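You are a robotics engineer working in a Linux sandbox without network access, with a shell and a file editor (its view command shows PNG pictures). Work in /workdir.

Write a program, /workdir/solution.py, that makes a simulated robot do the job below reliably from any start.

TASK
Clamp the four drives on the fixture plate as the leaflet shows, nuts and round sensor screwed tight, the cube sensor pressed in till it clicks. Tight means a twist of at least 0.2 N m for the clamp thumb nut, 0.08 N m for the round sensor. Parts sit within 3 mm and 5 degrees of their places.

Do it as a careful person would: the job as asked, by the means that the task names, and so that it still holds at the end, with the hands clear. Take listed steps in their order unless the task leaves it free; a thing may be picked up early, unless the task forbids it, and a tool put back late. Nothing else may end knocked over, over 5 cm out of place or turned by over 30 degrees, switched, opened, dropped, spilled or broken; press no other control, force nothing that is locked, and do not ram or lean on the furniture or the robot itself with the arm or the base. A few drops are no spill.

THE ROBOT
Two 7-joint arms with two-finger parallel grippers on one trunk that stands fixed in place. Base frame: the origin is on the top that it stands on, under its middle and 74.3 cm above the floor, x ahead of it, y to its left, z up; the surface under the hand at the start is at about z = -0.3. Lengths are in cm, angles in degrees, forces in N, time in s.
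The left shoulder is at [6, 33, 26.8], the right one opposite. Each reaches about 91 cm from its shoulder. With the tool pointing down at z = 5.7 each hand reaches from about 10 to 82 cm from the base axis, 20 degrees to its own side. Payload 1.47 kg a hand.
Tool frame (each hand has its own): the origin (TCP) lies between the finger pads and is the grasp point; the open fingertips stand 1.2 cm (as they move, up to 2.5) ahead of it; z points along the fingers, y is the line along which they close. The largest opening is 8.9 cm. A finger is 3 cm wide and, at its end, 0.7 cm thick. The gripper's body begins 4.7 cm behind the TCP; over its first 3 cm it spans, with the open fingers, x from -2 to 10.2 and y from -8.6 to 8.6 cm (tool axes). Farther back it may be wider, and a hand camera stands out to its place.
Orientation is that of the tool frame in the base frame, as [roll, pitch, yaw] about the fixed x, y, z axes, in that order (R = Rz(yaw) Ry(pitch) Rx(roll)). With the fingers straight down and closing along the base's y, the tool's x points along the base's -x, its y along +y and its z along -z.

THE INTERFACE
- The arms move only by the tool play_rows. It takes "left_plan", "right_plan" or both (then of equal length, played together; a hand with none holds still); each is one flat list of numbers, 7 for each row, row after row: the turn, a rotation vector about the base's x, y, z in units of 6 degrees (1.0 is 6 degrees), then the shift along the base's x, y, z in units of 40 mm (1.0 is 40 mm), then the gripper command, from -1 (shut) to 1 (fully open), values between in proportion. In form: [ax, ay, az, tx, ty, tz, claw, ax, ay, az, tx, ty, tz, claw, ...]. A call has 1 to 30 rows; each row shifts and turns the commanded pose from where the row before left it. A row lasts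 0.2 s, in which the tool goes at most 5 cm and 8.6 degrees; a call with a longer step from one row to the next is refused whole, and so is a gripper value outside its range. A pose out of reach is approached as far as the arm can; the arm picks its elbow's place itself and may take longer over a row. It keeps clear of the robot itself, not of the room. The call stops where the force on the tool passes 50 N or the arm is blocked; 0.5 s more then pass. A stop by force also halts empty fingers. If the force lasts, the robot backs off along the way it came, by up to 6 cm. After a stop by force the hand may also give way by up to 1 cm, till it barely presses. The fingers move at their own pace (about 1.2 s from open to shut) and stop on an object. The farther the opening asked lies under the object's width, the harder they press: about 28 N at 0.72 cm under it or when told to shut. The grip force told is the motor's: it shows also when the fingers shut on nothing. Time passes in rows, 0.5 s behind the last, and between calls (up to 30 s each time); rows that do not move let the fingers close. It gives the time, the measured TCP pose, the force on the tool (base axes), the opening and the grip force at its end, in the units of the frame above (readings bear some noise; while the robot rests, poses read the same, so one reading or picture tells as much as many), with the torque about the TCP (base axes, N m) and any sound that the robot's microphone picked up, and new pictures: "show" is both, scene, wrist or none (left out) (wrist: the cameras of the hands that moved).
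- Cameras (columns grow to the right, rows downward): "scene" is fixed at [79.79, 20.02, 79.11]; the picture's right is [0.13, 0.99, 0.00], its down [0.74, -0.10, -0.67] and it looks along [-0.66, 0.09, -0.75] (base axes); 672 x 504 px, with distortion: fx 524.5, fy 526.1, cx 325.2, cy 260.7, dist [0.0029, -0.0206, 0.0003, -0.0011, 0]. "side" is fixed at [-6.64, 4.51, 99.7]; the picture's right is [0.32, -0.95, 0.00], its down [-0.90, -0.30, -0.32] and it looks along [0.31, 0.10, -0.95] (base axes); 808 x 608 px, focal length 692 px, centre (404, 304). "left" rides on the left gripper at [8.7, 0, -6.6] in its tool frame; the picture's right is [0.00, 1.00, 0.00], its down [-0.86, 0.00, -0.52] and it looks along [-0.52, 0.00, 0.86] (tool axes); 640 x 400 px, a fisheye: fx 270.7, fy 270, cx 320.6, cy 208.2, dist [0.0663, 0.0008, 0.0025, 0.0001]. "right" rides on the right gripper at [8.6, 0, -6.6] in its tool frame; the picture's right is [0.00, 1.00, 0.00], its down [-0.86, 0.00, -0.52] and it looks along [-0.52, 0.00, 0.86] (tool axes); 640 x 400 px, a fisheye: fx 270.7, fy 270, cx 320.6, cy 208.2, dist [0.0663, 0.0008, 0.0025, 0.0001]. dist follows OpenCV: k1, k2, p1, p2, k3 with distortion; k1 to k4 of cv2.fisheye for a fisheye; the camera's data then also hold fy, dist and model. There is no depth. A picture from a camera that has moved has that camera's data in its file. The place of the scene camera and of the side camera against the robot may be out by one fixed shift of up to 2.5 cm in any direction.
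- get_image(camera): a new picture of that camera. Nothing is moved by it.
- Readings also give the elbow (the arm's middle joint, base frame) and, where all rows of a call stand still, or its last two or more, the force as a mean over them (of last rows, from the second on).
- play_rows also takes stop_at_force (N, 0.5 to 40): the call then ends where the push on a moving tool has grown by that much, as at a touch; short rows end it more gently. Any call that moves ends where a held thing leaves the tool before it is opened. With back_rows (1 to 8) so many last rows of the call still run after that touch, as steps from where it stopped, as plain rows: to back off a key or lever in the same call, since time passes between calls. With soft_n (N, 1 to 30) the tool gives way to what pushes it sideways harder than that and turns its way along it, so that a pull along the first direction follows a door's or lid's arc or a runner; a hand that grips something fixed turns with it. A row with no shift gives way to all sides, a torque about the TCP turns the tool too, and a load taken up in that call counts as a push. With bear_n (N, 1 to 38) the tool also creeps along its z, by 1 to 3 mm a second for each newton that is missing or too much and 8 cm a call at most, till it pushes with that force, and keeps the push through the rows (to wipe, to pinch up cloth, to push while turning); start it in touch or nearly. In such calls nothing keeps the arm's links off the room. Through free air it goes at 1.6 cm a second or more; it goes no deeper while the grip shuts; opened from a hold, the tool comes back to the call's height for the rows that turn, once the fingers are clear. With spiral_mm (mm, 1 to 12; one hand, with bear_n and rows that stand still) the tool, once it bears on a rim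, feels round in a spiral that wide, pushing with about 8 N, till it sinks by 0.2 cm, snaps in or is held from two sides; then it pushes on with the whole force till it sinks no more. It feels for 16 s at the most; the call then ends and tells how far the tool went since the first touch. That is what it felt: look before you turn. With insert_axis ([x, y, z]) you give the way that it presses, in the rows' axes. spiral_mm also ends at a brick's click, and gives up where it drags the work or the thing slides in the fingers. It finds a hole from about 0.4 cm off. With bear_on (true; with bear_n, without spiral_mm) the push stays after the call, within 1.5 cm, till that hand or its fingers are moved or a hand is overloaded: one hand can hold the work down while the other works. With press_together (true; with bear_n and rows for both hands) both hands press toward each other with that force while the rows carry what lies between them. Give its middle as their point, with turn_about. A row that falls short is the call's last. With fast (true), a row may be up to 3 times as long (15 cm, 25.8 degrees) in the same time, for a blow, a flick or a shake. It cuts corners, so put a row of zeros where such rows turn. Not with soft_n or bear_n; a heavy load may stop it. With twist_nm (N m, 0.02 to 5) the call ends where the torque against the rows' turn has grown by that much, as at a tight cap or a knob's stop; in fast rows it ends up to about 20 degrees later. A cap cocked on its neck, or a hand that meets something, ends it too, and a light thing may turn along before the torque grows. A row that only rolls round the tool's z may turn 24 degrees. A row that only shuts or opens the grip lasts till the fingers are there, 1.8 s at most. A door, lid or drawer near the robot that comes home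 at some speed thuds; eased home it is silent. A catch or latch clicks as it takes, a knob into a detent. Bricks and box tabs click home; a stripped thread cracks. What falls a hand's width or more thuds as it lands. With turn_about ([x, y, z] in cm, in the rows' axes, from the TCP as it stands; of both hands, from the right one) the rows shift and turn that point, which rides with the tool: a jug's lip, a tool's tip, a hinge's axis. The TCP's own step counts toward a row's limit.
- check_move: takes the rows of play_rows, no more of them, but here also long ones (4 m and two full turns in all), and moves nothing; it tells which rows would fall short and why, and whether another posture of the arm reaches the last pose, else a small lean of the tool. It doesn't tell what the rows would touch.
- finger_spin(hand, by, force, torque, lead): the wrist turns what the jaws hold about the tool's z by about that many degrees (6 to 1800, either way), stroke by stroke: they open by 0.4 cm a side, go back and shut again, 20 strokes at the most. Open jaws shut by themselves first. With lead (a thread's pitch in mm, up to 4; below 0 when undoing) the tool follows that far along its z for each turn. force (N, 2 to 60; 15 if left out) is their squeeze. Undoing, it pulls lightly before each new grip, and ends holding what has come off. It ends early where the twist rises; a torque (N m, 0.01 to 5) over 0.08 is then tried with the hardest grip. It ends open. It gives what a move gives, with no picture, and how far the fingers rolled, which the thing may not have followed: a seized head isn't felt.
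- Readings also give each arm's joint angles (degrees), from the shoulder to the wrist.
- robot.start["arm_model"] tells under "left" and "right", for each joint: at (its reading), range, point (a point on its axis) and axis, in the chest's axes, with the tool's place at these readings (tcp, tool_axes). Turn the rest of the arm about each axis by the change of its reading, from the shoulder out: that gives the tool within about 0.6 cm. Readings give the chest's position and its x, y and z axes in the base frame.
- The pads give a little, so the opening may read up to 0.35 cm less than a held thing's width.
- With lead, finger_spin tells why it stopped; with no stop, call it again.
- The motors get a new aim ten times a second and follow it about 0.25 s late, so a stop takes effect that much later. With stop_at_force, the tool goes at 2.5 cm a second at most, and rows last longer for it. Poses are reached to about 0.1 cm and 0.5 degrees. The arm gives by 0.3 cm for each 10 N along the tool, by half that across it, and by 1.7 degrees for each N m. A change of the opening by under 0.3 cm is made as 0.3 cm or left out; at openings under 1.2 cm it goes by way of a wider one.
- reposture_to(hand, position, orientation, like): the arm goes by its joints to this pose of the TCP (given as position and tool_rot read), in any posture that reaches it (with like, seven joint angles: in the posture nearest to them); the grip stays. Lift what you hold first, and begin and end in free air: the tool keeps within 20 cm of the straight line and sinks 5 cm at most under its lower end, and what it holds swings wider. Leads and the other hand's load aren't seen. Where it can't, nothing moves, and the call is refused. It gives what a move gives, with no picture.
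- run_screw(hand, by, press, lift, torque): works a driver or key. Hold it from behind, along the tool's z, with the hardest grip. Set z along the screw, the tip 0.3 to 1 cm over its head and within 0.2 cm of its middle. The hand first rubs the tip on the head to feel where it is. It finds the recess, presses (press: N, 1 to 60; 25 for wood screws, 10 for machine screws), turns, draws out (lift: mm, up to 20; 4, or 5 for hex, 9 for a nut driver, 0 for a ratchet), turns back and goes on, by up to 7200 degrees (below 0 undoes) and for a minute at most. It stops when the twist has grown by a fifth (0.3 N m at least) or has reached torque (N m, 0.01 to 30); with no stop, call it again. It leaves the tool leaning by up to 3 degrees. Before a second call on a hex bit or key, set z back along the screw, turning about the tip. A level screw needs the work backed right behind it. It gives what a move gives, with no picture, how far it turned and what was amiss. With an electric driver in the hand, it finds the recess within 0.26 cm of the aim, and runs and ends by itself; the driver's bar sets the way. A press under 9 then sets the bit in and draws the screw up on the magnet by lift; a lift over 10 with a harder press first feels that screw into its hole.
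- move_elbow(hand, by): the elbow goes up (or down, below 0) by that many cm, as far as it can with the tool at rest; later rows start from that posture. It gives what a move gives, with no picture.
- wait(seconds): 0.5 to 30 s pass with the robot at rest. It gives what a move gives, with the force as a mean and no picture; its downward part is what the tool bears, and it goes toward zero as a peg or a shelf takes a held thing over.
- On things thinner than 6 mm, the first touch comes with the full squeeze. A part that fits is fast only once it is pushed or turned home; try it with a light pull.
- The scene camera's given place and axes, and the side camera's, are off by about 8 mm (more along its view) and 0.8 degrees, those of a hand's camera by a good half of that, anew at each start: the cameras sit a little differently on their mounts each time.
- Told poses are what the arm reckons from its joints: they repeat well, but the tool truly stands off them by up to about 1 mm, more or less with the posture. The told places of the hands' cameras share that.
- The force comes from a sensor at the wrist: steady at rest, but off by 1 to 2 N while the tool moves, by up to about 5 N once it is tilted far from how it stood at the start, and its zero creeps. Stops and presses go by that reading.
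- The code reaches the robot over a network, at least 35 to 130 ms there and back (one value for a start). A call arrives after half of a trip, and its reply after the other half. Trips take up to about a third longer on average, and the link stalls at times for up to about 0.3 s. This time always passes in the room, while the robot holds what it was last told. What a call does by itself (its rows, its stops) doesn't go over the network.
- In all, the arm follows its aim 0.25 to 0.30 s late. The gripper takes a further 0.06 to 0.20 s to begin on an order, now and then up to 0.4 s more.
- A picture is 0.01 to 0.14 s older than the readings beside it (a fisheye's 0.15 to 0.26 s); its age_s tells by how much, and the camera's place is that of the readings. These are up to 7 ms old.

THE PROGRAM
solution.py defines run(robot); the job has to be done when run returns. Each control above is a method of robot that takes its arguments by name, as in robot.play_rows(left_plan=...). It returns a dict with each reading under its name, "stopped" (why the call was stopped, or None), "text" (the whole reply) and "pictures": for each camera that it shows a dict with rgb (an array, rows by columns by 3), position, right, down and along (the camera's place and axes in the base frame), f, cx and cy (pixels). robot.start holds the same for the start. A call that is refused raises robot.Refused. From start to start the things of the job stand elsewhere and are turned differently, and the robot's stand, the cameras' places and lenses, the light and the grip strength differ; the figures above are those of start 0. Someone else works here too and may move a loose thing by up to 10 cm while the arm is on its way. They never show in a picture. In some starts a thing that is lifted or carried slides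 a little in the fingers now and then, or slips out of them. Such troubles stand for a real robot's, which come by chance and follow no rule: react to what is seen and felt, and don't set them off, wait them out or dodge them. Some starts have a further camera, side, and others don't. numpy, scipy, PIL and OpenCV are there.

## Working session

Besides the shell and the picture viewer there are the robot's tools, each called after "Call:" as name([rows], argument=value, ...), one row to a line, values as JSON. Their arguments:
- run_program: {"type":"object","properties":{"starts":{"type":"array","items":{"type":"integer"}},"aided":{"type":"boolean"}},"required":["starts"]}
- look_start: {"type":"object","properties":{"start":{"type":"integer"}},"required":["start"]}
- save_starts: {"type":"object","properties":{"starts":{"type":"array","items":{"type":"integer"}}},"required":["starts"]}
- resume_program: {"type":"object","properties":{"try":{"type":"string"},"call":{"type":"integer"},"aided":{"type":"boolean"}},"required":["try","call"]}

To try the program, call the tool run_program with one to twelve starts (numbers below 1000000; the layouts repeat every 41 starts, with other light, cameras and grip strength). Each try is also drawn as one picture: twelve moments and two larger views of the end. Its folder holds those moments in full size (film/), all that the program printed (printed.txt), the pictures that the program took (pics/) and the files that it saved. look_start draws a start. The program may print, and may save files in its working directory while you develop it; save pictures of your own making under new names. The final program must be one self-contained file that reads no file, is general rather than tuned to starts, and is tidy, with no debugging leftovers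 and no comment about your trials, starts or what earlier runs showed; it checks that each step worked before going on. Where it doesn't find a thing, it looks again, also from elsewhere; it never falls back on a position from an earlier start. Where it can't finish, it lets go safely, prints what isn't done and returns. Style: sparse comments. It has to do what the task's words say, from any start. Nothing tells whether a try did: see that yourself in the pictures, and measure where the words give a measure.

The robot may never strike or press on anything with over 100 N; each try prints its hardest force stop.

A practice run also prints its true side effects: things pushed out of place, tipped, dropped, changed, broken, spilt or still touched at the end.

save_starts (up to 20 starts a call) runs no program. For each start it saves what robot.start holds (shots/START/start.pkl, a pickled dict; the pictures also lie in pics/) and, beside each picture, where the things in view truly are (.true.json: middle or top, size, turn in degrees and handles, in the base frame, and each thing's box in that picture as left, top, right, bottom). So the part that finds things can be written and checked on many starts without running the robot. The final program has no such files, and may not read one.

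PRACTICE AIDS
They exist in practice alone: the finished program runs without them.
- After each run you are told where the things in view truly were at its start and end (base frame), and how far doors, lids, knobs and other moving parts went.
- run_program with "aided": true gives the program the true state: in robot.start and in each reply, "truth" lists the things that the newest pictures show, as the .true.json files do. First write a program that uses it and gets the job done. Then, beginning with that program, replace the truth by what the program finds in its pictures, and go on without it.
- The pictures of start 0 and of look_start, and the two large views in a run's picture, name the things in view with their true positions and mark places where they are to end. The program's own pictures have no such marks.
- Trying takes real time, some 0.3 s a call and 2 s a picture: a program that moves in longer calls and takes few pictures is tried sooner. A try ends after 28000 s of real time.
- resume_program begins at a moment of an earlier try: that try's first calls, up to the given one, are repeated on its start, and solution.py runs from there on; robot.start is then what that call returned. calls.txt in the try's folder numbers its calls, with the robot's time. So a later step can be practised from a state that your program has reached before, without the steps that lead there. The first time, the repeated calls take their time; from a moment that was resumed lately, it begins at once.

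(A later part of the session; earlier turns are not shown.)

```bash
cd /workdir && cat src/m_looking.py src/k_grasps.py
```

```text
from k_grasps import *  #dev


# ---------------------------------------------------------------- the leaflet's steps

FASTENED = ("round", "nut", "cube")


class Step:
    """A part, its seat on another part, the ways round that it fits, and how far over the seat it meets its guide."""

    def __init__(self, part, base, seat, ways, entry):
        self.part, self.base, self.entry = part, base, entry
        self.seats = [seat @ turn(Z, way) for way in ways]
        self.fastened = part.kind not in FASTENED
        self.hunches, self.sweep = [], 0

    def misfit(self):
        """How far the part is beside its seat, over it, and turned from it."""
        places = [inv(self.base.pose @ seat) @ self.part.pose for seat in self.seats]
        angle = tilt_of(places[0]) if self.part.shape.is_round else min(gap(np.eye(4), T)[1] for T in places)
        return norm(places[0][:2, 3]), places[0][2, 3], angle

    def sits(self, height=0.3):
        aside, over, angle = self.misfit()
        return aside < 0.3 and -0.4 < over < (0.5 if self.part.kind == "cube" and self.fastened else height) and angle < 5


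def leaflet_steps(plate):
    bar, bar_seat = Part("bar", "clamp bar"), SLEEVE_SEAT + SLEEVE_LENGTH
    pairs = (("first", -1), ("second", 1))
    return [
        Step(Part("round", "round sensor"), plate, shift(*BOSS, BOSS_TOP), range(0, 360, 10), BOSS_STUD_TOP - BOSS_TOP),
        *(Step(Part("comb", f"{nth} comb"), plate, flat(0, side * POCKET_Y, POCKET_FLOOR, 90 + 90 * side), [0], RIM_TOP - POCKET_FLOOR)
          for nth, side in pairs),
        *(Step(Part(colour, f"{colour} drive"), plate, shift(x, 0, POCKET_FLOOR + SLOT_FLOOR), [0], 3 - SLOT_FLOOR)
          for colour, x in zip(DRIVES, SLOTS)),
        *(Step(Part("sleeve", f"{nth} sleeve"), plate, shift(side * STUD_X, 0, SLEEVE_SEAT), ANY_WAY, STUD_TOP - SLEEVE_SEAT)
          for nth, side in pairs),
        Step(bar, plate, shift(z=bar_seat), (0, 180), STUD_TOP - bar_seat),
        *(Step(Part("nut", f"{nth} thumb nut"), plate, shift(side * STUD_X, 0, bar_seat + BAR_THICKNESS), ANY_WAY,
               STUD_TOP - bar_seat - BAR_THICKNESS) for nth, side in pairs),
        Step(Part("cube", "cube sensor"), bar, shift(z=BAR_THICKNESS), (0, 90, 180, 270), CLIP_TOP - BAR_THICKNESS),
    ]


# ---------------------------------------------------------------- keeping track of the parts

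# Where each camera goes for the first look round: x, y, z, heading, lean.
SURVEY = {
    "right": [(26, -12, 36, 10, 12), (26, -4, 36, -70, 14), (45, -8, 36, 180, 5), (34, 12, 34, 120, 8), (22, 2, 34, 60, 14)],
    "left": [(28, 60, 38, 10, 12), (33, 44, 38, -85, 14), (46, 40, 38, 180, 5), (44, 16, 36, 160, 5), (32, 16, 36, 80, 14),
             (24, 8, 36, -10, 12)],
}


def camera_pose(x, y, z, heading, lean):
    return flat(x, y, z, heading) @ DOWN @ turn(Y, lean) @ shift(-8.6, 0, 6.5)


class Scout:
    """Finds the parts, and finds them again when they are not where they were."""

    def __init__(self, world, hands, plate):
        self.world, self.hands, self.plate = world, hands, plate
        self.built, self.assembly = [], plate.shape

    def build_in(self, step):
        """From now on a part goes along with the plate, and helps to show where that is."""
        part = step.part
        part.lay(min((step.base.pose @ seat for seat in step.seats), key=lambda T: gap(T, part.pose)[1]))
        self.built.append(part)
        if part.kind not in FASTENED:
            self.assembly = Shape(self.assembly.solids + [s.moved(inv(self.plate.pose) @ part.pose) for s in part.shape.solids], 0.25)

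    def tour(self):
        views = []
        for name, stations in SURVEY.items():
            hand = next(hand for hand in self.hands if hand.name == name)
            for station in stations:
                with contextlib.suppress(NoWay):
                    hand.travel([camera_pose(*station)])
                    views.append(self.open_look(hand))
        return views

    @staticmethod
    def open_look(hand):
        if not hand.load and hand.asked < FULL_OPENING:
            hand.grip(FULL_OPENING)
        return hand.look()

    def circle(self, point, count=4):
        """Views of a place from several sides."""
        def stations(hand):
            found = []
            for heading in range(-180, 180, 45):
                out = turn(Z, heading)[:2, 0]
                poses = (camera_pose(*(point[:2] - radius * out), self.world.level + 27, heading, 6) for radius in (15, 10, 4))
                poses = (raised(T, self.world, hand.load, hand.held) for T in poses)
                found += itertools.islice((T for T in poses if hand.postures([T])[1].min(initial=np.inf) < 8), 1)
            return hand, found

        loaded = [hand for hand in self.hands if hand.load]
        hand, poses = max(map(stations, loaded or self.hands), key=lambda option: min(len(option[1]), 6))
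        poses = [poses[i] for i in sorted({i * len(poses) // count for i in range(count * bool(poses))})]
        views = []
        while poses:
            nearest = int(np.argmin([np.abs(hand.postures([T])[0][0] - hand.joints).max() for T in poses]))
            with contextlib.suppress(NoWay):
                hand.travel([poses.pop(nearest)])
                views.append(self.open_look(hand))
        return views

    def survey(self):
        world, views = self.world, self.tour()
        calibrate(views)
        outline_bench(Census(views, world))
        end = GRID[world.bench, 1].max()
        if end > 55:
            views += self.circle(np.array([28, end - 13]))
        census = Census(views, world)
        outline_bench(census)
        if not census.find(self.plate, [Z], [0.0]):
            self.locate(self.plate)
        census = Census(views, world)
        for kind, stock in STOCK.items():
            full, holder = Part(f"full {kind}", kind), Part(kind, kind)
            world.parts.append(holder)
            if census.find(full, [Z], [0.0]):
                holder.lay(full.pose)
                for item, place in stock:
                    next(p for p in world.parts if p.kind == item and p.pose is None).lay(full.pose @ place)
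        for part in sorted(world.parts, key=lambda p: -p.shape.half.max()):
            if part.pose is None and not census.find(part, LOOKS[part.kind][2][:1], [0.0, BOARD_TOP]):
                census.find(part, LOOKS[part.kind][2], ANY_FLOOR)
        map_bench(census)

    def fit(self, part, views, T, aside, up=0.0):
        size, up = part.shape.half.max(), max(up, 0.005 if is_level(T) else 0.08)
        tilt = min(4.0, 30 * up / size)
        shape, others = part.shape, self.world.around(part) + [view.load for view in views[-1:] if view.load]
        if part is self.plate:
            shape, others = self.assembly, [other for other in others if other[0] not in self.built]
        spread = leeway(aside, up, tilt, min(8.0, 50 * aside / size))
        return Fit(best_views(views, part.shape, T, others, 4), shape, T, spread, others)

    def follow(self, part, views, aside, up=0.0):
        """Refines a resting part's pose; tells whether the views show it there."""
        fit = self.fit(part, views, part.pose, aside, up)
        if fit.evidence < 6 or not confirms(part, fit):
            return False
        self.move(part, fit.pose)
        return True

    def move(self, part, T):
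        """Notes a new pose; what is built on the plate goes along with it."""
        T = self.world.settled(part, T)
        for rider in self.built if part is self.plate else []:
            rider.lay(T @ inv(part.pose) @ rider.pose)
        part.lay(T)

    def review(self, sought, views, near, hunches):
        """Checks the loose parts round a place, and searches the views for those that are gone."""
        world, gone = self.world, {}
        for part in world.parts:
            loose = part not in self.built and part.pose is not None
            if part is sought or loose and (near is None or norm((part.centre - near)[:2]) < 16):
                poses = [T for T in [part.pose] + (hunches if part is sought else []) if T is not None]
                best = max((self.fit(part, views, T, 0.25, 0.3 * (part is sought)) for T in poses),
                           key=lambda fit: likeness(part, fit), default=None)
                if best and best.evidence > 15 and confirms(part, best):
                    self.move(part, best.pose)
                elif part is sought or best.evidence > 40:
                    gone[part], part.pose = part.pose, None
        census = Census(views, world)
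        for part, old in sorted(gone.items(), key=lambda item: -item[0].shape.half.max()):
            found = census.find(part, LOOKS[part.kind][2], ANY_FLOOR, None if near is None else part.last_seen)
            if part is self.plate and old is not None:
                new, part.pose = part.pose, old
                self.move(part, new if found else old)
            gone[part] = found
        if gone.get(sought, True) and sought is not self.plate:
            sought.lay(settle_double(views, sought, sought.pose, world.around(sought)).pose)
        return gone.get(sought, True)

    def locate(self, part, hunches=()):
        """Looks for a part round where it was last seen, then all over the bench."""
        near = part.last_seen
        if near is not None:
            views = self.circle(near)
            if len(views) > 1 and self.review(part, views, near, list(hunches)):
                return
        if any(hand.load for hand in self.hands) or not self.review(part, self.tour(), None, list(hunches)):
            raise Trouble(f"the {part.name} is not to be seen")

    def sight_load(self, hand, view):
        """Refines how the held part sits between the pads, where it can slide down and pivot."""
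        shape, T, axes = hand.load.shape, view.tool @ hand.held, view.tool[:3, :3]
        slides = [about(view.tool[:3, 3], turn(axes[:, 1], angle)) @ pose(drop * axes @ hand.sag)
                  for drop in (0, 0.3, 0.6, 0.85) for angle in (0, -4.5, 4.5)]
        steady = Fit([view], shape, T, leeway((0.06, 0.03), 0.01, (0.1, 0.4), 0.2, axes))
        slid = [Fit([view], shape, slide @ T, leeway((0.06, 0.03), 0.08, (0.1, 0.7), 0.2, axes)) for slide in slides]
        best = max([steady] + slid, key=lambda fit: fit.firmness + fit.score + 0.12 * (fit is steady) - gap(T, fit.pose)[1] / 50)
        self.note = steady, best, best is not steady  #dev
        if best.edges < 0.4:
            best = Fit([view], shape, T, leeway((0.35, 0.02), 0.35, (0.2, 7), 0.2, axes))
        if best.edges > 0.4:
            hand.held = inv(view.tool) @ best.pose
from h_finding import *  #dev


# ---------------------------------------------------------------- choosing grasps

CARRY_HEIGHT = 14.0
SIGHT_LINE = np.linspace((8, 0, -6), (2.5, 0, -0.3), 9)
# How far the hand rolls to either side while it screws a part on, and with how little it can make do.
SWEEPS = {"round": (45, 30, 20, 10), "nut": (30,)}


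class Grasp:
    """A pose of the tool in a part's frame, given by where the fingertips end."""

    def __init__(self, tip, approach, closing, width, spare, cost, tolerance=0.35):
        self.tool = pose(tip - approach * tip_reach(width), np.c_[np.cross(closing, approach), closing, approach])
        self.width, self.opening, self.cost, self.tolerance = width, min(width + spare, FULL_OPENING), cost, tolerance


# For upright parts: ways round, width, lowest height of the pads, spare opening, shifts along the pads, leans.
ANY_WAY = tuple(range(0, 360, 30))
HOLDS = {
    "comb": ((0, 180), 2.0, 1.1, (1.2, 0.7), (0, -2.6, 2.6), (0, -15, 15, -30, 30)),
    "bar": ((0, 180), 3.0, 0.25, (1.2, 0.7), (0, -2.5, 2.5), (0, -12, 12, -25, 25)),
    "sleeve": (ANY_WAY, 1.8, 4.6, (1.2,), (0,), (0, -20, 20)),
    "nut": (ANY_WAY, 2.66, 0.5, (1.2, 0.7), (0,), (0,)),
    "round": (ANY_WAY, 1.6, 1.0, (1.2,), (0,), (0,)),
    "cube": ((0, 90, 180, 270), 1.6, 0.75, (1.2,), (0,), (0,)),
    **dict.fromkeys(DRIVES, ((90, 270), 0.7, 4.7, (0.65,), (0, -2, 2), (0, -15, 15, -30, 30))),
}


def upright_grasps(part):
    ways, width, floor, spares, offsets, leans = HOLDS[part.kind]
    for way, spare, offset, lean in itertools.product(ways, spares, offsets, np.radians(leans)):
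        along, closing = turn(Z, way)[:3, :2].T
        yield Grasp(along * (offset + 0.7 * np.sin(lean)) + Z * (floor + 1.5 * abs(np.sin(lean))),
                    along * np.sin(lean) - Z * np.cos(lean), closing, width, spare,
                    1.2 * abs(offset) + 8 * abs(lean) + 3 * (spares[0] - spare))


def extent(shape, direction):
    reach = shape.corners @ direction
    return reach.min(), reach.max()


def turning_grasps(part, up, new_up):
    """Slanted grasps with which a part can be set down on another side."""
    (floor, top), (new_floor, new_top) = extent(part.shape, up), extent(part.shape, new_up)
    closing = np.cross(new_up, up)
    sides = extent(part.shape, closing)
    for side, slant, cost in ((1, 34, 0), (1, 27, 1.5), (-1, 56, 0.5), (-1, 63, 2)):
        s, c = np.sin(np.radians(slant)), np.cos(np.radians(slant))
        tip = (closing * np.mean(sides) + up * max(floor + 0.25 + 1.5 * s, (floor + top) / 2 - c, top - 3.5)
               + new_up * max(new_floor + 0.2 + 1.5 * c, (new_floor + new_top) / 2 - 1.5 * s - c))
        yield Grasp(tip, -c * up - s * new_up, side * closing, np.ptp(sides), 1.2, cost)


def shifting_grasps(part, up):
    """Grasps that need only be good enough to carry a part, as it lies, to a better spot."""
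    shape = part.shape
    first = X if abs(up[2]) > 0.5 else Z
    floor, top = extent(shape, up)
    for way in ANY_WAY if shape.is_round and abs(up[2]) > 0.5 else (0, 90, 180, 270):
        along = apply(turn(up, way), first)
        closing = np.cross(up, along)
        sides, ends = extent(shape, closing), extent(shape, along)
        if np.ptp(sides) > 7.5:
            continue
        for depth, offset, lean in itertools.product((2.2, 0.9), (0, -1, 1), np.radians((0, -20, 20, -40, 40))):
            out = offset * np.clip(0.3 * np.ptp(ends), 1.0, 4.0)
            tip = (along * (np.mean(ends) + out + 0.7 * np.sin(lean)) + closing * np.mean(sides)
                   + up * (max(floor + 0.2, top - depth) + 1.5 * abs(np.sin(lean))))
            yield Grasp(tip, along * np.sin(lean) - up * np.cos(lean), closing, np.ptp(sides), 0.9,
                        2 * abs(offset) + 8 * abs(lean) + 2 * (depth < 1) + 3 * abs(closing[2]), min(0.7, np.ptp(sides) / 2))


def raised(T, world, part=None, held=None):
    """The pose straight above at which the fingers, and what they hold, pass over everything."""
    lowest = T[2, 3] - 2.5 if part is None else apply(T @ held, part.shape.corners)[:, 2].min()
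    return shift(z=max(world.level + CARRY_HEIGHT - lowest, 0)) @ T


def crowding(world, T, grasp, without):
    """How tight the hand sits between other things; infinite where it does not fit."""
    cost = 0.0
    for P, least, ample, lowest in zip(hand_points((grasp.width, grasp.opening)), (0.12, 0.45), (0.6, 1.5), (0.0, 0.7)):
        P = apply(T, P)
        room = min(world.distance(P, without, 2.0).min(), world.robot_distance(P[::2]).min() - 0.2,
                   world.berth_distance(P).min())
        if room < least or P[:, 2].min() < world.level + lowest:
            return np.inf
        cost += 5 * max(0, 1 - room / ample) ** 2
    return cost + 2 * (world.part_distance(apply(T, SIGHT_LINE), without).min() < 0.6)


def swings(T, sweep):
    return [T @ turn(Z, a) for a in np.linspace(-sweep, sweep, 7)] if sweep else [T]


def tightness(hand, part, grasp, T, sweep):
    return max(crowding(hand.world, swing, grasp, [part]) for swing in swings(T, sweep))


def arm_strain(hand, part, grasp, T, sweep):
    return hand.postures([raised(T, hand.world, part, inv(grasp.tool)), T] + swings(T, 1.3 * sweep)[::6])[1].min(initial=np.inf)


def seat_sweep(hands, part, seats):
    """The widest of a part's sweeps for which there is room at a seat; None if no hand gets there."""
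    for sweep, grasp, seat in itertools.product(SWEEPS.get(part.kind, [0]), upright_grasps(part), seats):
        T = seat @ grasp.tool
        if np.isfinite(tightness(hands[0], part, grasp, T, sweep)):
            if any(np.isfinite(arm_strain(hand, part, grasp, T, sweep)) for hand in hands):
                return sweep
    return None


def choose(hands, part, grasps, goals, sweep=0, sequel=None):
    """The best hand, grasp and goal for bringing a part to one of the goals (pose, cost), or None.

    Without `sequel`, which tells the cost of going on from a goal, the first that works is taken.
    """
    world, options, known = hands[0].world, [], {}
    goals = [(goal, extra + gap(part.pose, goal)[1] / 150) for goal, extra in goals]
    for grasp in grasps:
        cost = grasp.cost + crowding(world, part.pose @ grasp.tool, grasp, [part])
        if np.isfinite(cost):
            options += [(cost + extra + i + 2 * len(hand.shunned), hand, grasp, goal)
                        for goal, extra in goals for i, hand in enumerate(hands)]

    def once(measure, hand, grasp, T, roll):
        key = (measure, hand, grasp.opening, roll, *T.round(2).ravel())
        if key not in known:
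            known[key] = measure(hand, part, grasp, T, roll)
        return known[key]

    best, least, sequels = None, np.inf, {}
    for cost, hand, grasp, goal in sorted(options, key=lambda option: option[0]):
        for measure, user, where, roll in ((arm_strain, hand, part.pose, 0), (tightness, hands[0], goal, sweep),
                                           (arm_strain, hand, goal, sweep)):
            if cost < least - 1:
                cost += once(measure, user, grasp, where @ grasp.tool, roll)
        if cost < least - 1:
            if not sequel:
                return hand, grasp, goal
            if id(goal) not in sequels:
                sequels[id(goal)] = sequel(goal)
            if cost + sequels[id(goal)] < least:
                best, least = (hand, grasp, goal), cost + sequels[id(goal)]
    return best


def next_sides(shape, up):
    """The sides to turn up next, on the shortest way to upright."""
    def can_turn(a, b):
        return abs(a @ b) < 0.5 and np.ptp(extent(shape, np.cross(a, b))) < 7.5

    return [Z] if can_turn(up, Z) else [side for side in SIDES if can_turn(up, side) and can_turn(side, Z)]


def bench_goals(world, part, up):
    """Poses on free spots of the bench with the given side up, and their costs."""
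    P = on_grid(world.level + 0.3)[::3, ::3].reshape(-1, 3)
    room = np.min([on_map(world.bare, P) - 1, world.part_distance(P, [part], 8.0), world.robot_distance(P) - 5, P[:, 0] - 10], 0)
    cost = 0.7 * (8 - room) + norm(P - part.last_seen) / 15
    spots, goals = [], []
    for i in np.argsort(np.where(room > 2.5, cost, np.inf))[:np.sum(room > 2.5)]:
        if len(spots) < 8 and all(norm(P[i] - P[j]) > 5 for j in spots):
            spots.append(i)
    for i, yaw in itertools.product(spots, ANY_WAY):
        T = flat(*P[i, :2], world.level, yaw) @ resting(part.shape, up)
        body = apply(T, part.shape.skin[::5])
        if min(world.distance(body, [part]).min(), on_map(world.bare, body).min()) > 1.2:
            goals.append((T, cost[i]))
    return goals


def plan(hands, part, seats, sweep, look_ahead=True):
    """The next move toward a seat: into it, onto another side, or else to a spot with more room."""
    world, up = hands[0].world, side_up(part.pose)

    def sequel(goal):
        if any(goal is seat for seat in seats):
            return 0
        with part.imagined(goal):
            move = plan(hands, part, seats, sweep, False)
        return 3 * crowding(world, goal @ move[1].tool, move[1], [part]) if move else np.inf

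    def moves():
        if up is Z:
            yield upright_grasps(part), [(seat, 0) for seat in seats], sweep
        else:
            for side in next_sides(part.shape, up):
                yield turning_grasps(part, up, side), bench_goals(world, part, side), 0
        if look_ahead:
            elsewhere = [goal for goal in bench_goals(world, part, up) if np.any(np.array(gap(goal[0], part.pose)) > (3, 20))]
            yield shifting_grasps(part, up), elsewhere, 0

    return next(filter(None, (choose(hands, part, *move, look_ahead and sequel) for move in moves())), None)


def plan_drag(hands, part):
    """A touch on a part's top, and a short slide from there toward more room."""
    world, back = hands[0].world, inv(part.pose)
    P = apply(part.pose, part.shape.skin)
    top = P[np.argmax(P[:, 2] - 0.5 * norm((P - part.centre)[:, :2]))]

    def room(slide):
        return np.min([world.distance(P + slide, [part]), world.robot_distance(P + slide) - 2, on_map(world.bare, P + slide)], 0)

    goals, touches = [], []
    for way, length in itertools.product(ANY_WAY, (2.5, 4.5)):
        rooms = [room(slide) for slide in np.linspace(0, length, 5)[:, None] * turn(Z, way)[:3, 0]]
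        if np.min(rooms) > min(rooms[0].min() - 0.2, 0) and rooms[-1].mean() > rooms[0].mean():
            goals.append((pose(length * turn(Z, way)[:3, 0]) @ part.pose, -5 * (rooms[-1].mean() + rooms[-1].min())))
    for way, lean in itertools.product(ANY_WAY, (0, -20, 20, -40, 40)):
        along, closing, approach = (turn(Z, way) @ DOWN @ turn(Y, lean))[:3, :3].T
        tip = top + 1.4 * np.sign(round(along[2], 3)) * along
        touches.append(Grasp(apply(back, tip), back[:3, :3] @ approach, back[:3, :3] @ closing, 0, 0, abs(lean) / 5))
    return choose(hands, part, touches, goals)


def plan_tow(hands, plate, part, seats):
    """A short slide of the plate, by a stud, that gives the hand more room at a part's seats on it."""
    world, here, stud = hands[0].world, plate.pose, np.array([STUD_X, 0, 6.0])

    def sweep_at(T):
        with plate.imagined(T):
            return seat_sweep(hands, part, [T @ seat for seat in seats[:3]]) or 0

    def room_at(T):
        P = apply(T, plate.shape.skin[::3])
        return min(world.distance(P, [plate]).min(), world.robot_distance(P).min(), on_map(world.bare, P).min(), 0.4)

    goals, sweep_now, room_now = [], sweep_at(here), room_at(here)
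    for way, length in itertools.product(ANY_WAY, (1.5, 2.5, 3.8)):
        slide = length * turn(Z, way)[:3, 0]
        # Towed from aside its middle, the plate may swing round the stud.
        ends = [here @ pose(slide) @ about(stud, turn(Z, rate * slide[1])) for rate in (0, 4.7)]
        sweep = min(map(room_at, ends)) > room_now - 0.2 and min(map(sweep_at, ends))
        if sweep > sweep_now:
            goals.append((ends[0], length + abs(slide[1]) / 2 - sweep / 2))
    return choose(hands, plate, [Grasp(stud, -Z, turn(Z, way)[:3, 1], 0.8, 1.6, 0) for way in ANY_WAY], goals, 0, lambda goal: 0)
```

```bash
cd /workdir && cat src/n_job.py; cat fails.py dv.py
```

```text
from m_looking import *  #dev


# ---------------------------------------------------------------- doing the job

# Where a seat may be from where it is seen: along the pads, across them, and turned (as a shift of the part's ends).
SEAT_ERRORS = np.stack(np.mgrid[-15:16, -15:16, -4:5], -1) / 30
# Torque, lead in mm, most turns.
THREADS = {"round": (0.12, 0.6, 7), "nut": (0.3, 1.1, 11)}
MOST_PUSH = 44.0
SEEN_END_ON = ("comb",) + DRIVES


def likeliest_seat(touches, lever):
    """The seat error that best explains where, and how high up on a rim or its chamfer, a part has touched."""
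    errors = np.abs(SEAT_ERRORS[..., None, :] - touches[:, :3])
    away = np.maximum(errors[..., 0], errors[..., 1] + errors[..., 2])
    heights = np.clip(touches[:, 3] - np.median(touches[:, 3]), -0.3, 0.3)
    odds = (1 + norm(SEAT_ERRORS / (0.26, 0.26, 1.1 * lever)) ** 2) ** -3 * np.prod(1 - 0.85 * np.exp(-(away / 0.09) ** 4), -1)
    odds *= sum(np.exp(-200 * len(touches) * np.var(heights - np.minimum(away, chamfer), -1)) for chamfer in (0, 0.15, 0.3))
    return SEAT_ERRORS.reshape(-1, 3)[ndimage.gaussian_filter(odds, 1.5, mode="constant").argmax()]


class Job:
    def __init__(self, robot):
        self.world, readings = World(), dict(robot.start)
        self.hands = left, right = [Hand(robot, name, readings, self.world) for name in HANDS]
        left.other, right.other = right, left
        self.plate = Part("plate", "fixture plate")
        self.steps = leaflet_steps(self.plate)
        self.world.parts += [self.plate] + [step.part for step in self.steps]
        self.scout = Scout(self.world, self.hands, self.plate)
        self.towed = False

    def above(self, hand, T):
        return raised(T, self.world, hand.load, hand.held)

    def withdraw(self, hand):
        """Rises from the work; an empty hand first slackens its fingers."""
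        high = self.above(hand, hand.aim)
        if gap(high, hand.aim)[0] > 0.1:
            if not hand.load and hand.asked < hand.opening - 0.2:
                hand.grip(hand.opening + 0.7)
            hand.line(high, 8)

    def reach(self, hand, part, grasp):
        """Follows a part by sight till the fingers hold it."""
        def hover():
            return raised(part.pose @ grasp.tool, self.world, part, inv(grasp.tool))

        hand.grip(grasp.opening)
        hand.travel([hover(), part.pose @ grasp.tool])
        views = [hand.look()]
        if not self.scout.follow(part, views, 0.25):
            raise Trouble(f"the {part.name} is no longer where it was")
        out = part.pose[:3, :3] @ side_up(part.pose)
        near = pose(4 * out) @ part.pose @ grasp.tool
        if not hand.feel(near):
            raise Trouble(f"something is in the way of the {part.name}")
        views.append(hand.look())
        before = part.centre
        if not self.scout.follow(part, views[1:], 0.25) or norm(part.centre - before) > 0.3:
            raise Trouble(f"the {part.name} is no longer where it was")
        self.scout.follow(part, views, 0.08)
        T = part.pose @ grasp.tool
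        if not hand.feel(T) and gap(hand.pose, T)[0] > 0.3:
            raise Trouble(f"the fingers do not get round the {part.name}")
        miss = untwist(inv(hand.pose) @ T) * [1, 0, 1, 0, 1, 0]
        hand.grip(0)
        if abs(hand.opening - grasp.width) > grasp.tolerance:
            raise Trouble(f"the fingers did not close on the {part.name}")
        hand.load, hand.held, hand.load_width = part, twist(miss) @ inv(grasp.tool), hand.opening
        origin, part.pose, hand.sag = part.pose, None, -hand.pose[2, :3]
        return origin

    def lift(self, hand):
        if not hand.feel(shift(z=2.5) @ hand.aim, 38):
            raise Trouble(f"the {hand.load.name} is stuck")
        self.withdraw(hand)

    def bring(self, hand, place, base, entry, sweep=0):
        """Carries the load to just over a place, given on a base part or else in the room; gives the tool's pose for it."""
        part = hand.load

        def target():
            return (base.pose @ place if base else place) @ inv(hand.held)

        def carry():
            hand.travel([self.above(hand, target()), target()] + swings(target(), 1.3 * sweep)[::6])
            return hand.look()

        views = [carry()]
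        if base and not self.scout.follow(self.plate, views, 0.2):
            self.scout.locate(self.plate)
            views = [carry()]
        self.scout.sight_load(hand, views[0])
        if not hand.feel(shift(z=entry + 0.8) @ target()):
            raise Trouble(f"something is in the way of the {part.name}")
        views.append(hand.look())
        self.scout.sight_load(hand, views[1])
        if base and not self.scout.follow(base, views, 0.12 if base is self.plate else 0.05):
            raise Trouble(f"the {base.name} is no longer where it was")
        return target()

    def offer(self, hand, T, entry):
        """Lowers the load till it touches, and tries again a little aside while it only meets the rim."""
        part, threaded = hand.load, entry and hand.load.kind in THREADS
        seat = flat(*(T @ hand.held)[:3, 3], yaw_of(T))
        tool, lever = inv(seat) @ T, np.radians(part.shape.half[:2].max())
        guess, bias, touches = np.zeros(3), np.zeros(3), []
        while len(touches) < (14 if entry else 2):
            x, y, ends = guess + bias
            aimed = seat @ flat(x, y, 0, ends / lever) @ tool
            hand.feel(shift(z=max(hand.aim[2, 3] - T[2, 3], 0)) @ aimed, 8)
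            hand.feel(shift(z=-0.5) @ aimed, 7 if len(touches) > 1 else 4, 2.5 if entry > 5 else 1.5)
            # Once past the rim, it is only rubbing on its guide.
            for force in (9, 12, 15):
                if not threaded and 0.3 < (hand.pose - T)[2, 3] < entry - 0.6:
                    hand.feel(shift(z=-0.2) @ aimed, force, 1.5)
            at = inv(seat) @ hand.pose @ inv(tool)
            touches.append([at[0, 3], at[1, 3], yaw_of(at) * lever, at[2, 3]])
            if threaded:
                hand.line(shift(z=-0.15) @ hand.aim)
            elif at[2, 3] < (min(entry - 0.06, 1.1) if entry else 0.6):
                return
            # A thread that has taken holds the part down.
            if not hand.feel(shift(z=0.6) @ hand.aim, 4 if threaded else 10, 1.5) and threaded and at[2, 3] < entry + 0.3:
                return
            bias -= np.clip(touches[-1][:3] - guess, -0.1, 0.1) * [0.5, 0.5, 0]
            guess = likeliest_seat(np.array(touches), lever)
        raise Trouble(f"the {part.name} does not go into its seat")

    def leave(self, hand, part, opening, on_plate=False):
        """Opens, draws back, and tells whether the part is seen to stay in the pose expected."""
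        hand.grip(opening)
        hand.feel(shift(z=4) @ hand.aim, 8)
        views = [hand.look()]
        self.withdraw(hand)
        if part.kind in SEEN_END_ON:
            views += hand.look_askance()
        if on_plate:
            self.scout.follow(self.plate, views, 0.15)
        return self.scout.follow(part, views, 0.1, 0.2)

    def set_down(self, hand, grasp, place):
        part = hand.load
        entry = 2.0 if part.kind in HOLDER_FLOORS and side_up(place) is Z else 0.0
        self.offer(hand, self.bring(hand, place, None, entry), entry)
        if not self.leave(hand, hand.unload(place), grasp.opening):
            raise Trouble(f"the {part.name} did not stay as it was set down")

    def tow(self, hand, grasp, goal):
        """Slides the plate over the bench by a stud."""
        slide = (goal - self.plate.pose)[:3, 3]
        self.reach(hand, self.plate, grasp)
        self.towed = True
        try:
            hand.feel(pose(slide) @ hand.aim, 20, 1.5)
        finally:
            hand.load = None
            self.plate.lay(self.world.settled(self.plate, hand.aim @ hand.held))
            hand.grip(grasp.opening)
        self.withdraw(hand)
        stud = grasp.tool[:3, 3]
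        self.scout.locate(self.plate, [self.plate.pose @ about(stud, turn(Z, angle)) for angle in range(-18, 19, 3)])

    def drag(self, part, hand, touch, goal):
        """Slides a part that the fingers cannot get round, with the shut fingertips on its top."""
        T = part.pose @ touch.tool
        hand.grip(0)
        hand.travel([raised(T, self.world), T, goal @ touch.tool])
        hand.shunned.append(T)
        if not hand.feel(shift(z=1) @ T) or hand.feel(shift(z=-0.5) @ T, 3, 1.0):
            raise Trouble(f"the fingertips do not meet the {part.name}")
        hand.line(shift(z=-0.2) @ hand.aim)
        hand.feel(goal @ inv(part.pose) @ hand.aim, 15, 1.5)
        self.withdraw(hand)
        self.scout.locate(part, [blend(part.pose, goal, share) for share in (0.5, 0.75, 1)])

    def screw(self, hand, part, sweep):
        """Turns a part till it is tight; the round sensor in single strokes, which keep the hand off the stud."""
        torque, lead, turns = THREADS[part.kind]
        middle, rolled = hand.aim, 0.0
        while rolled < 360 * turns:
            stroke = 1080
            if part.kind == "round":
                stroke = 2 * sweep if rolled else sweep
                if rolled:
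                    hand.line(pose(hand.aim[:3, 3], (middle @ turn(Z, -sweep))[:3, :3]))
            reply = hand.call("finger_spin", hand=hand.name, by=stroke, torque=torque, lead=lead)
            hand.aim, hand.asked = hand.pose, hand.opening
            if reply["stopped"]:
                return "torque asked" in reply["stopped"]
            rolled += max(float(reply.get("fingers rolled", stroke)), 30)
        return False

    def press(self, hand):
        """Pushes ever harder till a click is heard, steering out the side force so that the push stays straight."""
        start, zero = hand.aim, hand.rest()
        for push in np.r_[np.arange(5, MOST_PUSH, 3), [MOST_PUSH] * 3]:
            if clicked(hand) or hand.pose[2, 3] < start[2, 3] - 0.35:
                break
            if not hand.line(pose((hand.rest() - zero - push * Z) * [0.022, 0.022, 0.035]) @ hand.aim):
                break
        hand.line(pose(hand.pose[:3, 3], start[:3, :3]), 3)
        return clicked(hand)

    def seat(self, hand, grasp, step, T):
        part, hand.heard = step.part, ""
        self.offer(hand, T, step.entry)
        hand.unload(T @ hand.held)
        if part.kind in THREADS:
            step.fastened = self.screw(hand, part, step.sweep)
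        elif part.kind == "cube":
            step.fastened = self.press(hand) or self.press_from_above(hand, grasp, part)
        if not (self.leave(hand, part, max(grasp.opening, hand.asked), part.kind in FASTENED) and step.sits()):
            raise Trouble(f"the {part.name} is not seen in its seat")
        if not step.fastened:
            raise Trouble(f"the {part.name} is not fast yet")

    def press_from_above(self, hand, grasp, cube):
        """Presses with the fingertips on the cube's top, to either side of its pin."""
        hand.grip(grasp.opening)
        hand.feel(shift(z=2) @ hand.aim)
        hand.grip(0.9)
        return not hand.feel(shift(z=-2) @ hand.aim, 4, 1.0) and self.press(hand)

    def begin(self, move):
        """Puts the hand that makes a move first in the list."""
        self.hands.sort(key=lambda hand: hand is not move[0])
        return move

    def advance(self, step):
        """Makes the next move that brings a part toward its seat."""
        part, seats = step.part, [step.base.pose @ seat for seat in step.seats]
        started = part.kind in FASTENED and step.sits(step.entry)
        step.sweep = seat_sweep(self.hands, part, [part.pose] if started else seats)
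        if part.kind == "round" and (step.sweep or 0) < 20 and not (started or self.towed):
            move = plan_tow(self.hands, self.plate, part, step.seats)
            if move:
                return self.tow(*self.begin(move))
        if step.sweep is None:
            raise Trouble(f"no hand can get at the seat of the {part.name}")
        move = plan(self.hands, part, [part.pose] if started else seats, step.sweep, not started)
        if not move:
            move = None if started else plan_drag(self.hands, part)
            if not move:
                raise Trouble(f"no hand can get at the {part.name}")
            return self.drag(part, *self.begin(move))
        hand, grasp, goal = self.begin(move)
        seat, at = next((own for own, T in zip(step.seats, seats) if T is goal), None), part.pose
        step.hunches = [at]
        try:
            step.hunches = [self.reach(hand, part, grasp)]
            if started:
                return self.seat(hand, grasp, step, shift(z=seats[0][2, 3] - at[2, 3]) @ hand.aim)
            self.lift(hand)
            at = goal
            if seat is None:
                return self.set_down(hand, grasp, goal)
            self.seat(hand, grasp, step, self.bring(hand, seat, step.base, step.entry, step.sweep))
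        except Trouble:
            hand.shunned.append(at @ grasp.tool)
            self.put_back(hand, grasp, step.hunches[0])
            raise

    def put_back(self, hand, grasp, origin):
        """Frees a hand of its load: where that came from, on a free spot, or at last straight below."""
        if hand.load:
            spots = sorted(bench_goals(self.world, hand.load, side_up(origin)), key=lambda goal: goal[1] + gap(goal[0], origin)[1] / 30)
            places = (T for T, _ in spots if np.isfinite(crowding(self.world, T @ inv(hand.held), grasp, [])))
            for place in [origin, *itertools.islice(places, 4)]:
                if hand.load:
                    with contextlib.suppress(Trouble):
                        self.withdraw(hand)
                        self.set_down(hand, grasp, place)
        self.drop_gently(hand)

    def drop_gently(self, hand):
        if hand.load:
            hand.feel(shift(z=self.world.level - hand.aim[2, 3]) @ hand.aim)
            self.leave(hand, hand.unload(hand.pose @ hand.held), hand.opening + 0.7)

    def do(self, step):
        part, troubles, unsure = step.part, 0, False
        for hand in self.hands:
            hand.shunned = []
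        for _ in range(14):
            try:
                if unsure or part.pose is None:
                    seat = step.base.pose @ step.seats[0]
                    self.scout.locate(part, step.hunches + [seat, shift(z=min(step.entry, 1.0)) @ seat])
                    unsure = False
                if step.fastened and step.sits():
                    return self.scout.build_in(step)
                self.advance(step)
            except Trouble as trouble:
                print(f"Trying again: {trouble}.")
                troubles, unsure = troubles + 1, True
                with contextlib.suppress(NoWay):
                    self.withdraw(self.hands[0])
                if troubles > 6:
                    raise
        raise Trouble(f"the {part.name} does not get to its seat")

    def clear_away(self):
        for hand in self.hands:
            for action in (self.drop_gently, self.withdraw, Hand.park):
                with contextlib.suppress(Trouble):
                    action(hand)


def clicked(hand):
    return "snap" in hand.heard or "click" in hand.heard


def run(robot):
    job = Job(robot)
    try:
        job.scout.survey()
        for step in job.steps:
            job.do(step)
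    except Trouble as trouble:
        print(f"Stopping: {trouble}.")
    except Exception as error:
        print(f"Stopping on an error: {error!r}.")
        log(_tb.format_exc())  #dev
    job.clear_away()
    left = [step.part.name for step in job.steps if step.part not in job.scout.built]
    print("Not done: " + ", ".join(left) + "." if left else "The fixture is built.")
from dv import *
F=[('031',34,'first comb'),('031',34,'first thumb nut'),('031',34,'second thumb nut'),('031',35,'second comb'),('031',36,'second comb'),('031',36,'clamp bar'),('031',37,'first sleeve'),('031',38,'first thumb nut'),('031',39,'clamp bar'),('031',40,'second sleeve'),
('031',43,'first comb'),('031',43,'second thumb nut'),('031',43,'cube sensor'),('031',44,'blue drive'),('031',44,'first sleeve'),('031',44,'second sleeve'),('031',45,'second thumb nut')]
def case(run,s,tag,which=0):
    """State and the views of the which-th LOCATE in a step."""
    J,W,st=state(run,s,tag);path=f'runs/{run}_start{s}'
    seg=[x for x in open(path+'/log.txt').read().split('\nSTEP ') if x.startswith(tag)][0]
    import re
    blk=re.split('\n(?:  fit|  find|LOCATED|TROUBLE the .* is not to)',seg.split('\nLOCATE ')[1:][which])[0];ns=[int(x) for x in re.findall(r'#(\d+)',blk)]
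    _,H,V=load(path,True,lambda k,d,D:ns[0]<=d['n']<=ns[-1]+3);i=max(k for k,v in enumerate(V) if v);V=[v for v in V if v]
    D=pickle.load(open(path+'/views.pkl','rb'));nxt=D[min(i+1,len(D)-1)]['parts']
    for p in W.parts:
        p.pose=None
        if nxt[p.name][1] is not None: p.lay(nxt[p.name][1])
    return J,W,st,V
def true_of(V,st,J):
    c=[t for t in things(V) if TRUE_KINDS.get(t['name'])==st.part.kind and not any(norm(p.centre-t['centre'])<1 for p in J.world.placed([st.part]) if p.kind==st.part.kind)]
    return c[0] if c else None
if __name__=='__main__':
    ims=[]
    for f in F:
        J,W,st,V=case(*f);p=st.part;t=true_of(V,st,J)
        print(f[1:],len(V),t and (t['centre'],t['tilt']),'believed',None if p.pose is None else (p.centre.round(1),round(tilt_of(p.pose))))
        c=np.array(t['centre']) if t else V[0].eye*[1,1,0]
        v=max(V,key=lambda v:v.sees(c[None])[0]/norm(v.eye-c));u=v.project(c);k=250/2/75
        im=cv2.warpAffine(v.rgb[...,::-1].copy(),np.array([[k,0,125-k*u[0]],[0,k,125-k*u[1]]]),(250,250),flags=cv2.INTER_CUBIC);cv2.putText(im,f'{f[1]} {f[2][-9:]}',(3,14),0,.5,(0,0,255),1);ims.append(im)
    ims+=[ims[0]*0]*(-len(ims)%6);cv2.imwrite('v/a.png',np.vstack([np.hstack(ims[i:i+6]) for i in range(0,len(ims),6)]))
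import sys,pickle,time,glob,os;sys.path.insert(0,'src')
import importlib
globals().update({k:v for k,v in importlib.import_module(sorted(os.path.basename(f)[:-3] for f in glob.glob('src/[a-z]_*.py'))[-1]).__dict__.items() if not k.startswith('__')})
from d_vision import *
from mont import mont
import tr
exec(open('dev_truth.py').read())
np.set_printoptions(linewidth=200,suppress=True,precision=3)
class Rb: start=pickle.load(open('shots/0/start.pkl','rb'))
def load(path,told_mount=False,only=None):
    D=pickle.load(open(path+'/views.pkl','rb'));R=dict(Rb.start);W=World();H={h:Hand(Rb,h,R,W) for h in HANDS};H['left'].other=H['right'];H['right'].other=H['left'];V=[]
    pics=[f for f in sorted(glob.glob(path+'/pics/*.png'),key=lambda f:int(os.path.basename(f).split('_')[0])) if not os.path.basename(f).startswith('000_')]
    for i,d in enumerate(D):
        if only and not only(i,d,D): V.append(None);continue
        if 'rgb' not in d['pic']: d['pic']['rgb']=cv2.imread(pics[i-len(D)])[...,::-1].copy()
        h=d['hand'];a=H[h]
        for k in HANDS: R[k+'_joint angles']=d['q'][k]
        R[h+'_position']=d['tool'][:3,3];R[h+'_tool_rot']=Rotation.from_matrix(d['tool'][:3,:3]).as_euler('xyz',degrees=True);R[h+'_gripper_width']=d['opening']
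        a.load=d['load'] and Part(d['parts'][d['load']][0],d['load']);a.held=d['held']
        if told_mount: a.mount=d['mount'];a.gains=d.get('gains',a.gains)
        v=View(d['pic'],a);v.d=d;V.append(v)
    for a in H.values(): a.load=None
    return W,H,V
def things(V):
    out=[]
    for v in V:
        for t in v.d['truth'] or []:
            if not any(t['name']==o['name'] and norm(np.subtract(t['centre'],o['centre']))<.3 for o in out): out.append(t)
    return out
def overlay(v,shape,T,others=(),size=380,half=None,found=False):
    o=Outline(v,shape,T,others,0)
    u=v.project(apply(T,shape.corners)) if not o.count else o.pixels
    c=(u.min(0)+u.max(0))/2;half=half or np.ptp(u,axis=0).max()/2+8;k=size/2/half
    im=cv2.warpAffine((255*(v.rgb[...,::-1]/255.)**.7).astype(np.uint8),np.array([[k,0,size/2-k*c[0]],[0,k,size/2-k*c[1]]]),(size,size),flags=cv2.INTER_CUBIC)
    if o.count:
        for p,a in zip(o.pixels,o.agreement(np.zeros(6),1).max(1)): cv2.circle(im,tuple((((p-c)*k+size/2)*16).astype(int).tolist()),14,(0,255,0) if a>.4 else (0,0,255),-1,cv2.LINE_AA,4)
    return im
def loadcal(s):
    W,H,V=load(f'runs/010_start{s}');f=f'runs/010_start{s}/cal.pkl'
    if not os.path.exists(f): c=calibrate(V);pickle.dump((c,{k:(h.mount,h.gains) for k,h in H.items()}),open(f,'wb'))
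    c,m=pickle.load(open(f,'rb'))
    for k,h in H.items(): h.mount,h.gains=m[k]
    return W,H,V,c
def world_at(W,v,skip=None):
    W.parts=[];W.level=v.d['level']
    for n,(k,T) in v.d['parts'].items():
        p=Part(k,n);W.parts.append(p)
        if T is not None and n!=skip: p.lay(T)
    return next((p for p in W.parts if p.name==skip),None)
def state(run,s,tag):
    st=[x for x in pickle.load(open(f'runs/{run}_start{s}/states.pkl','rb')) if x['tag']==tag][0]
    J=Job(Rb);W=J.world;W.level=st['level'];W.leaflets,W.bench,W.clutter,W.bare=st['maps'];W.inland=(ndimage.distance_transform_edt(W.bench)-ndimage.distance_transform_edt(~W.bench))*CELL
    W.parts+=[Part(k,n) for k,n,_,_ in st['parts'][len(W.parts):]]
    for p,(k,n,T,l) in zip(W.parts,st['parts']): p.pose,p.last_seen=T,l
    for a,x in zip(J.steps,st['steps']):
        a.done,a.fastened=x
        if a.done: J.scout.build_in(a)
    return J,W,next(a for a in J.steps if a.part.name==tag)
def tight(W,p,T,g):
    r=[]
    for i,Pt in enumerate(hand_points((g.width,g.opening))):
        Pt=apply(T,Pt);m=(.12,.45)[i]
        r+=[(W.wall_distance(Pt).min()-m,i,'wall'),(W.distance(Pt,W.parts).min()-m+1e-4,i,'clutter'),(W.robot_distance(Pt).min()-.2-m,i,'robot'),(W.berth_distance(Pt).min()-m,i,'berth'),(Pt[:,2].min()-W.level-(0,.7)[i],i,'table')]
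        r+=[(q.distance(Pt).min()-m+1e-3,i,q.name) for q in W.placed([p])]
    return '%.2f %d %s'%min(r)
```

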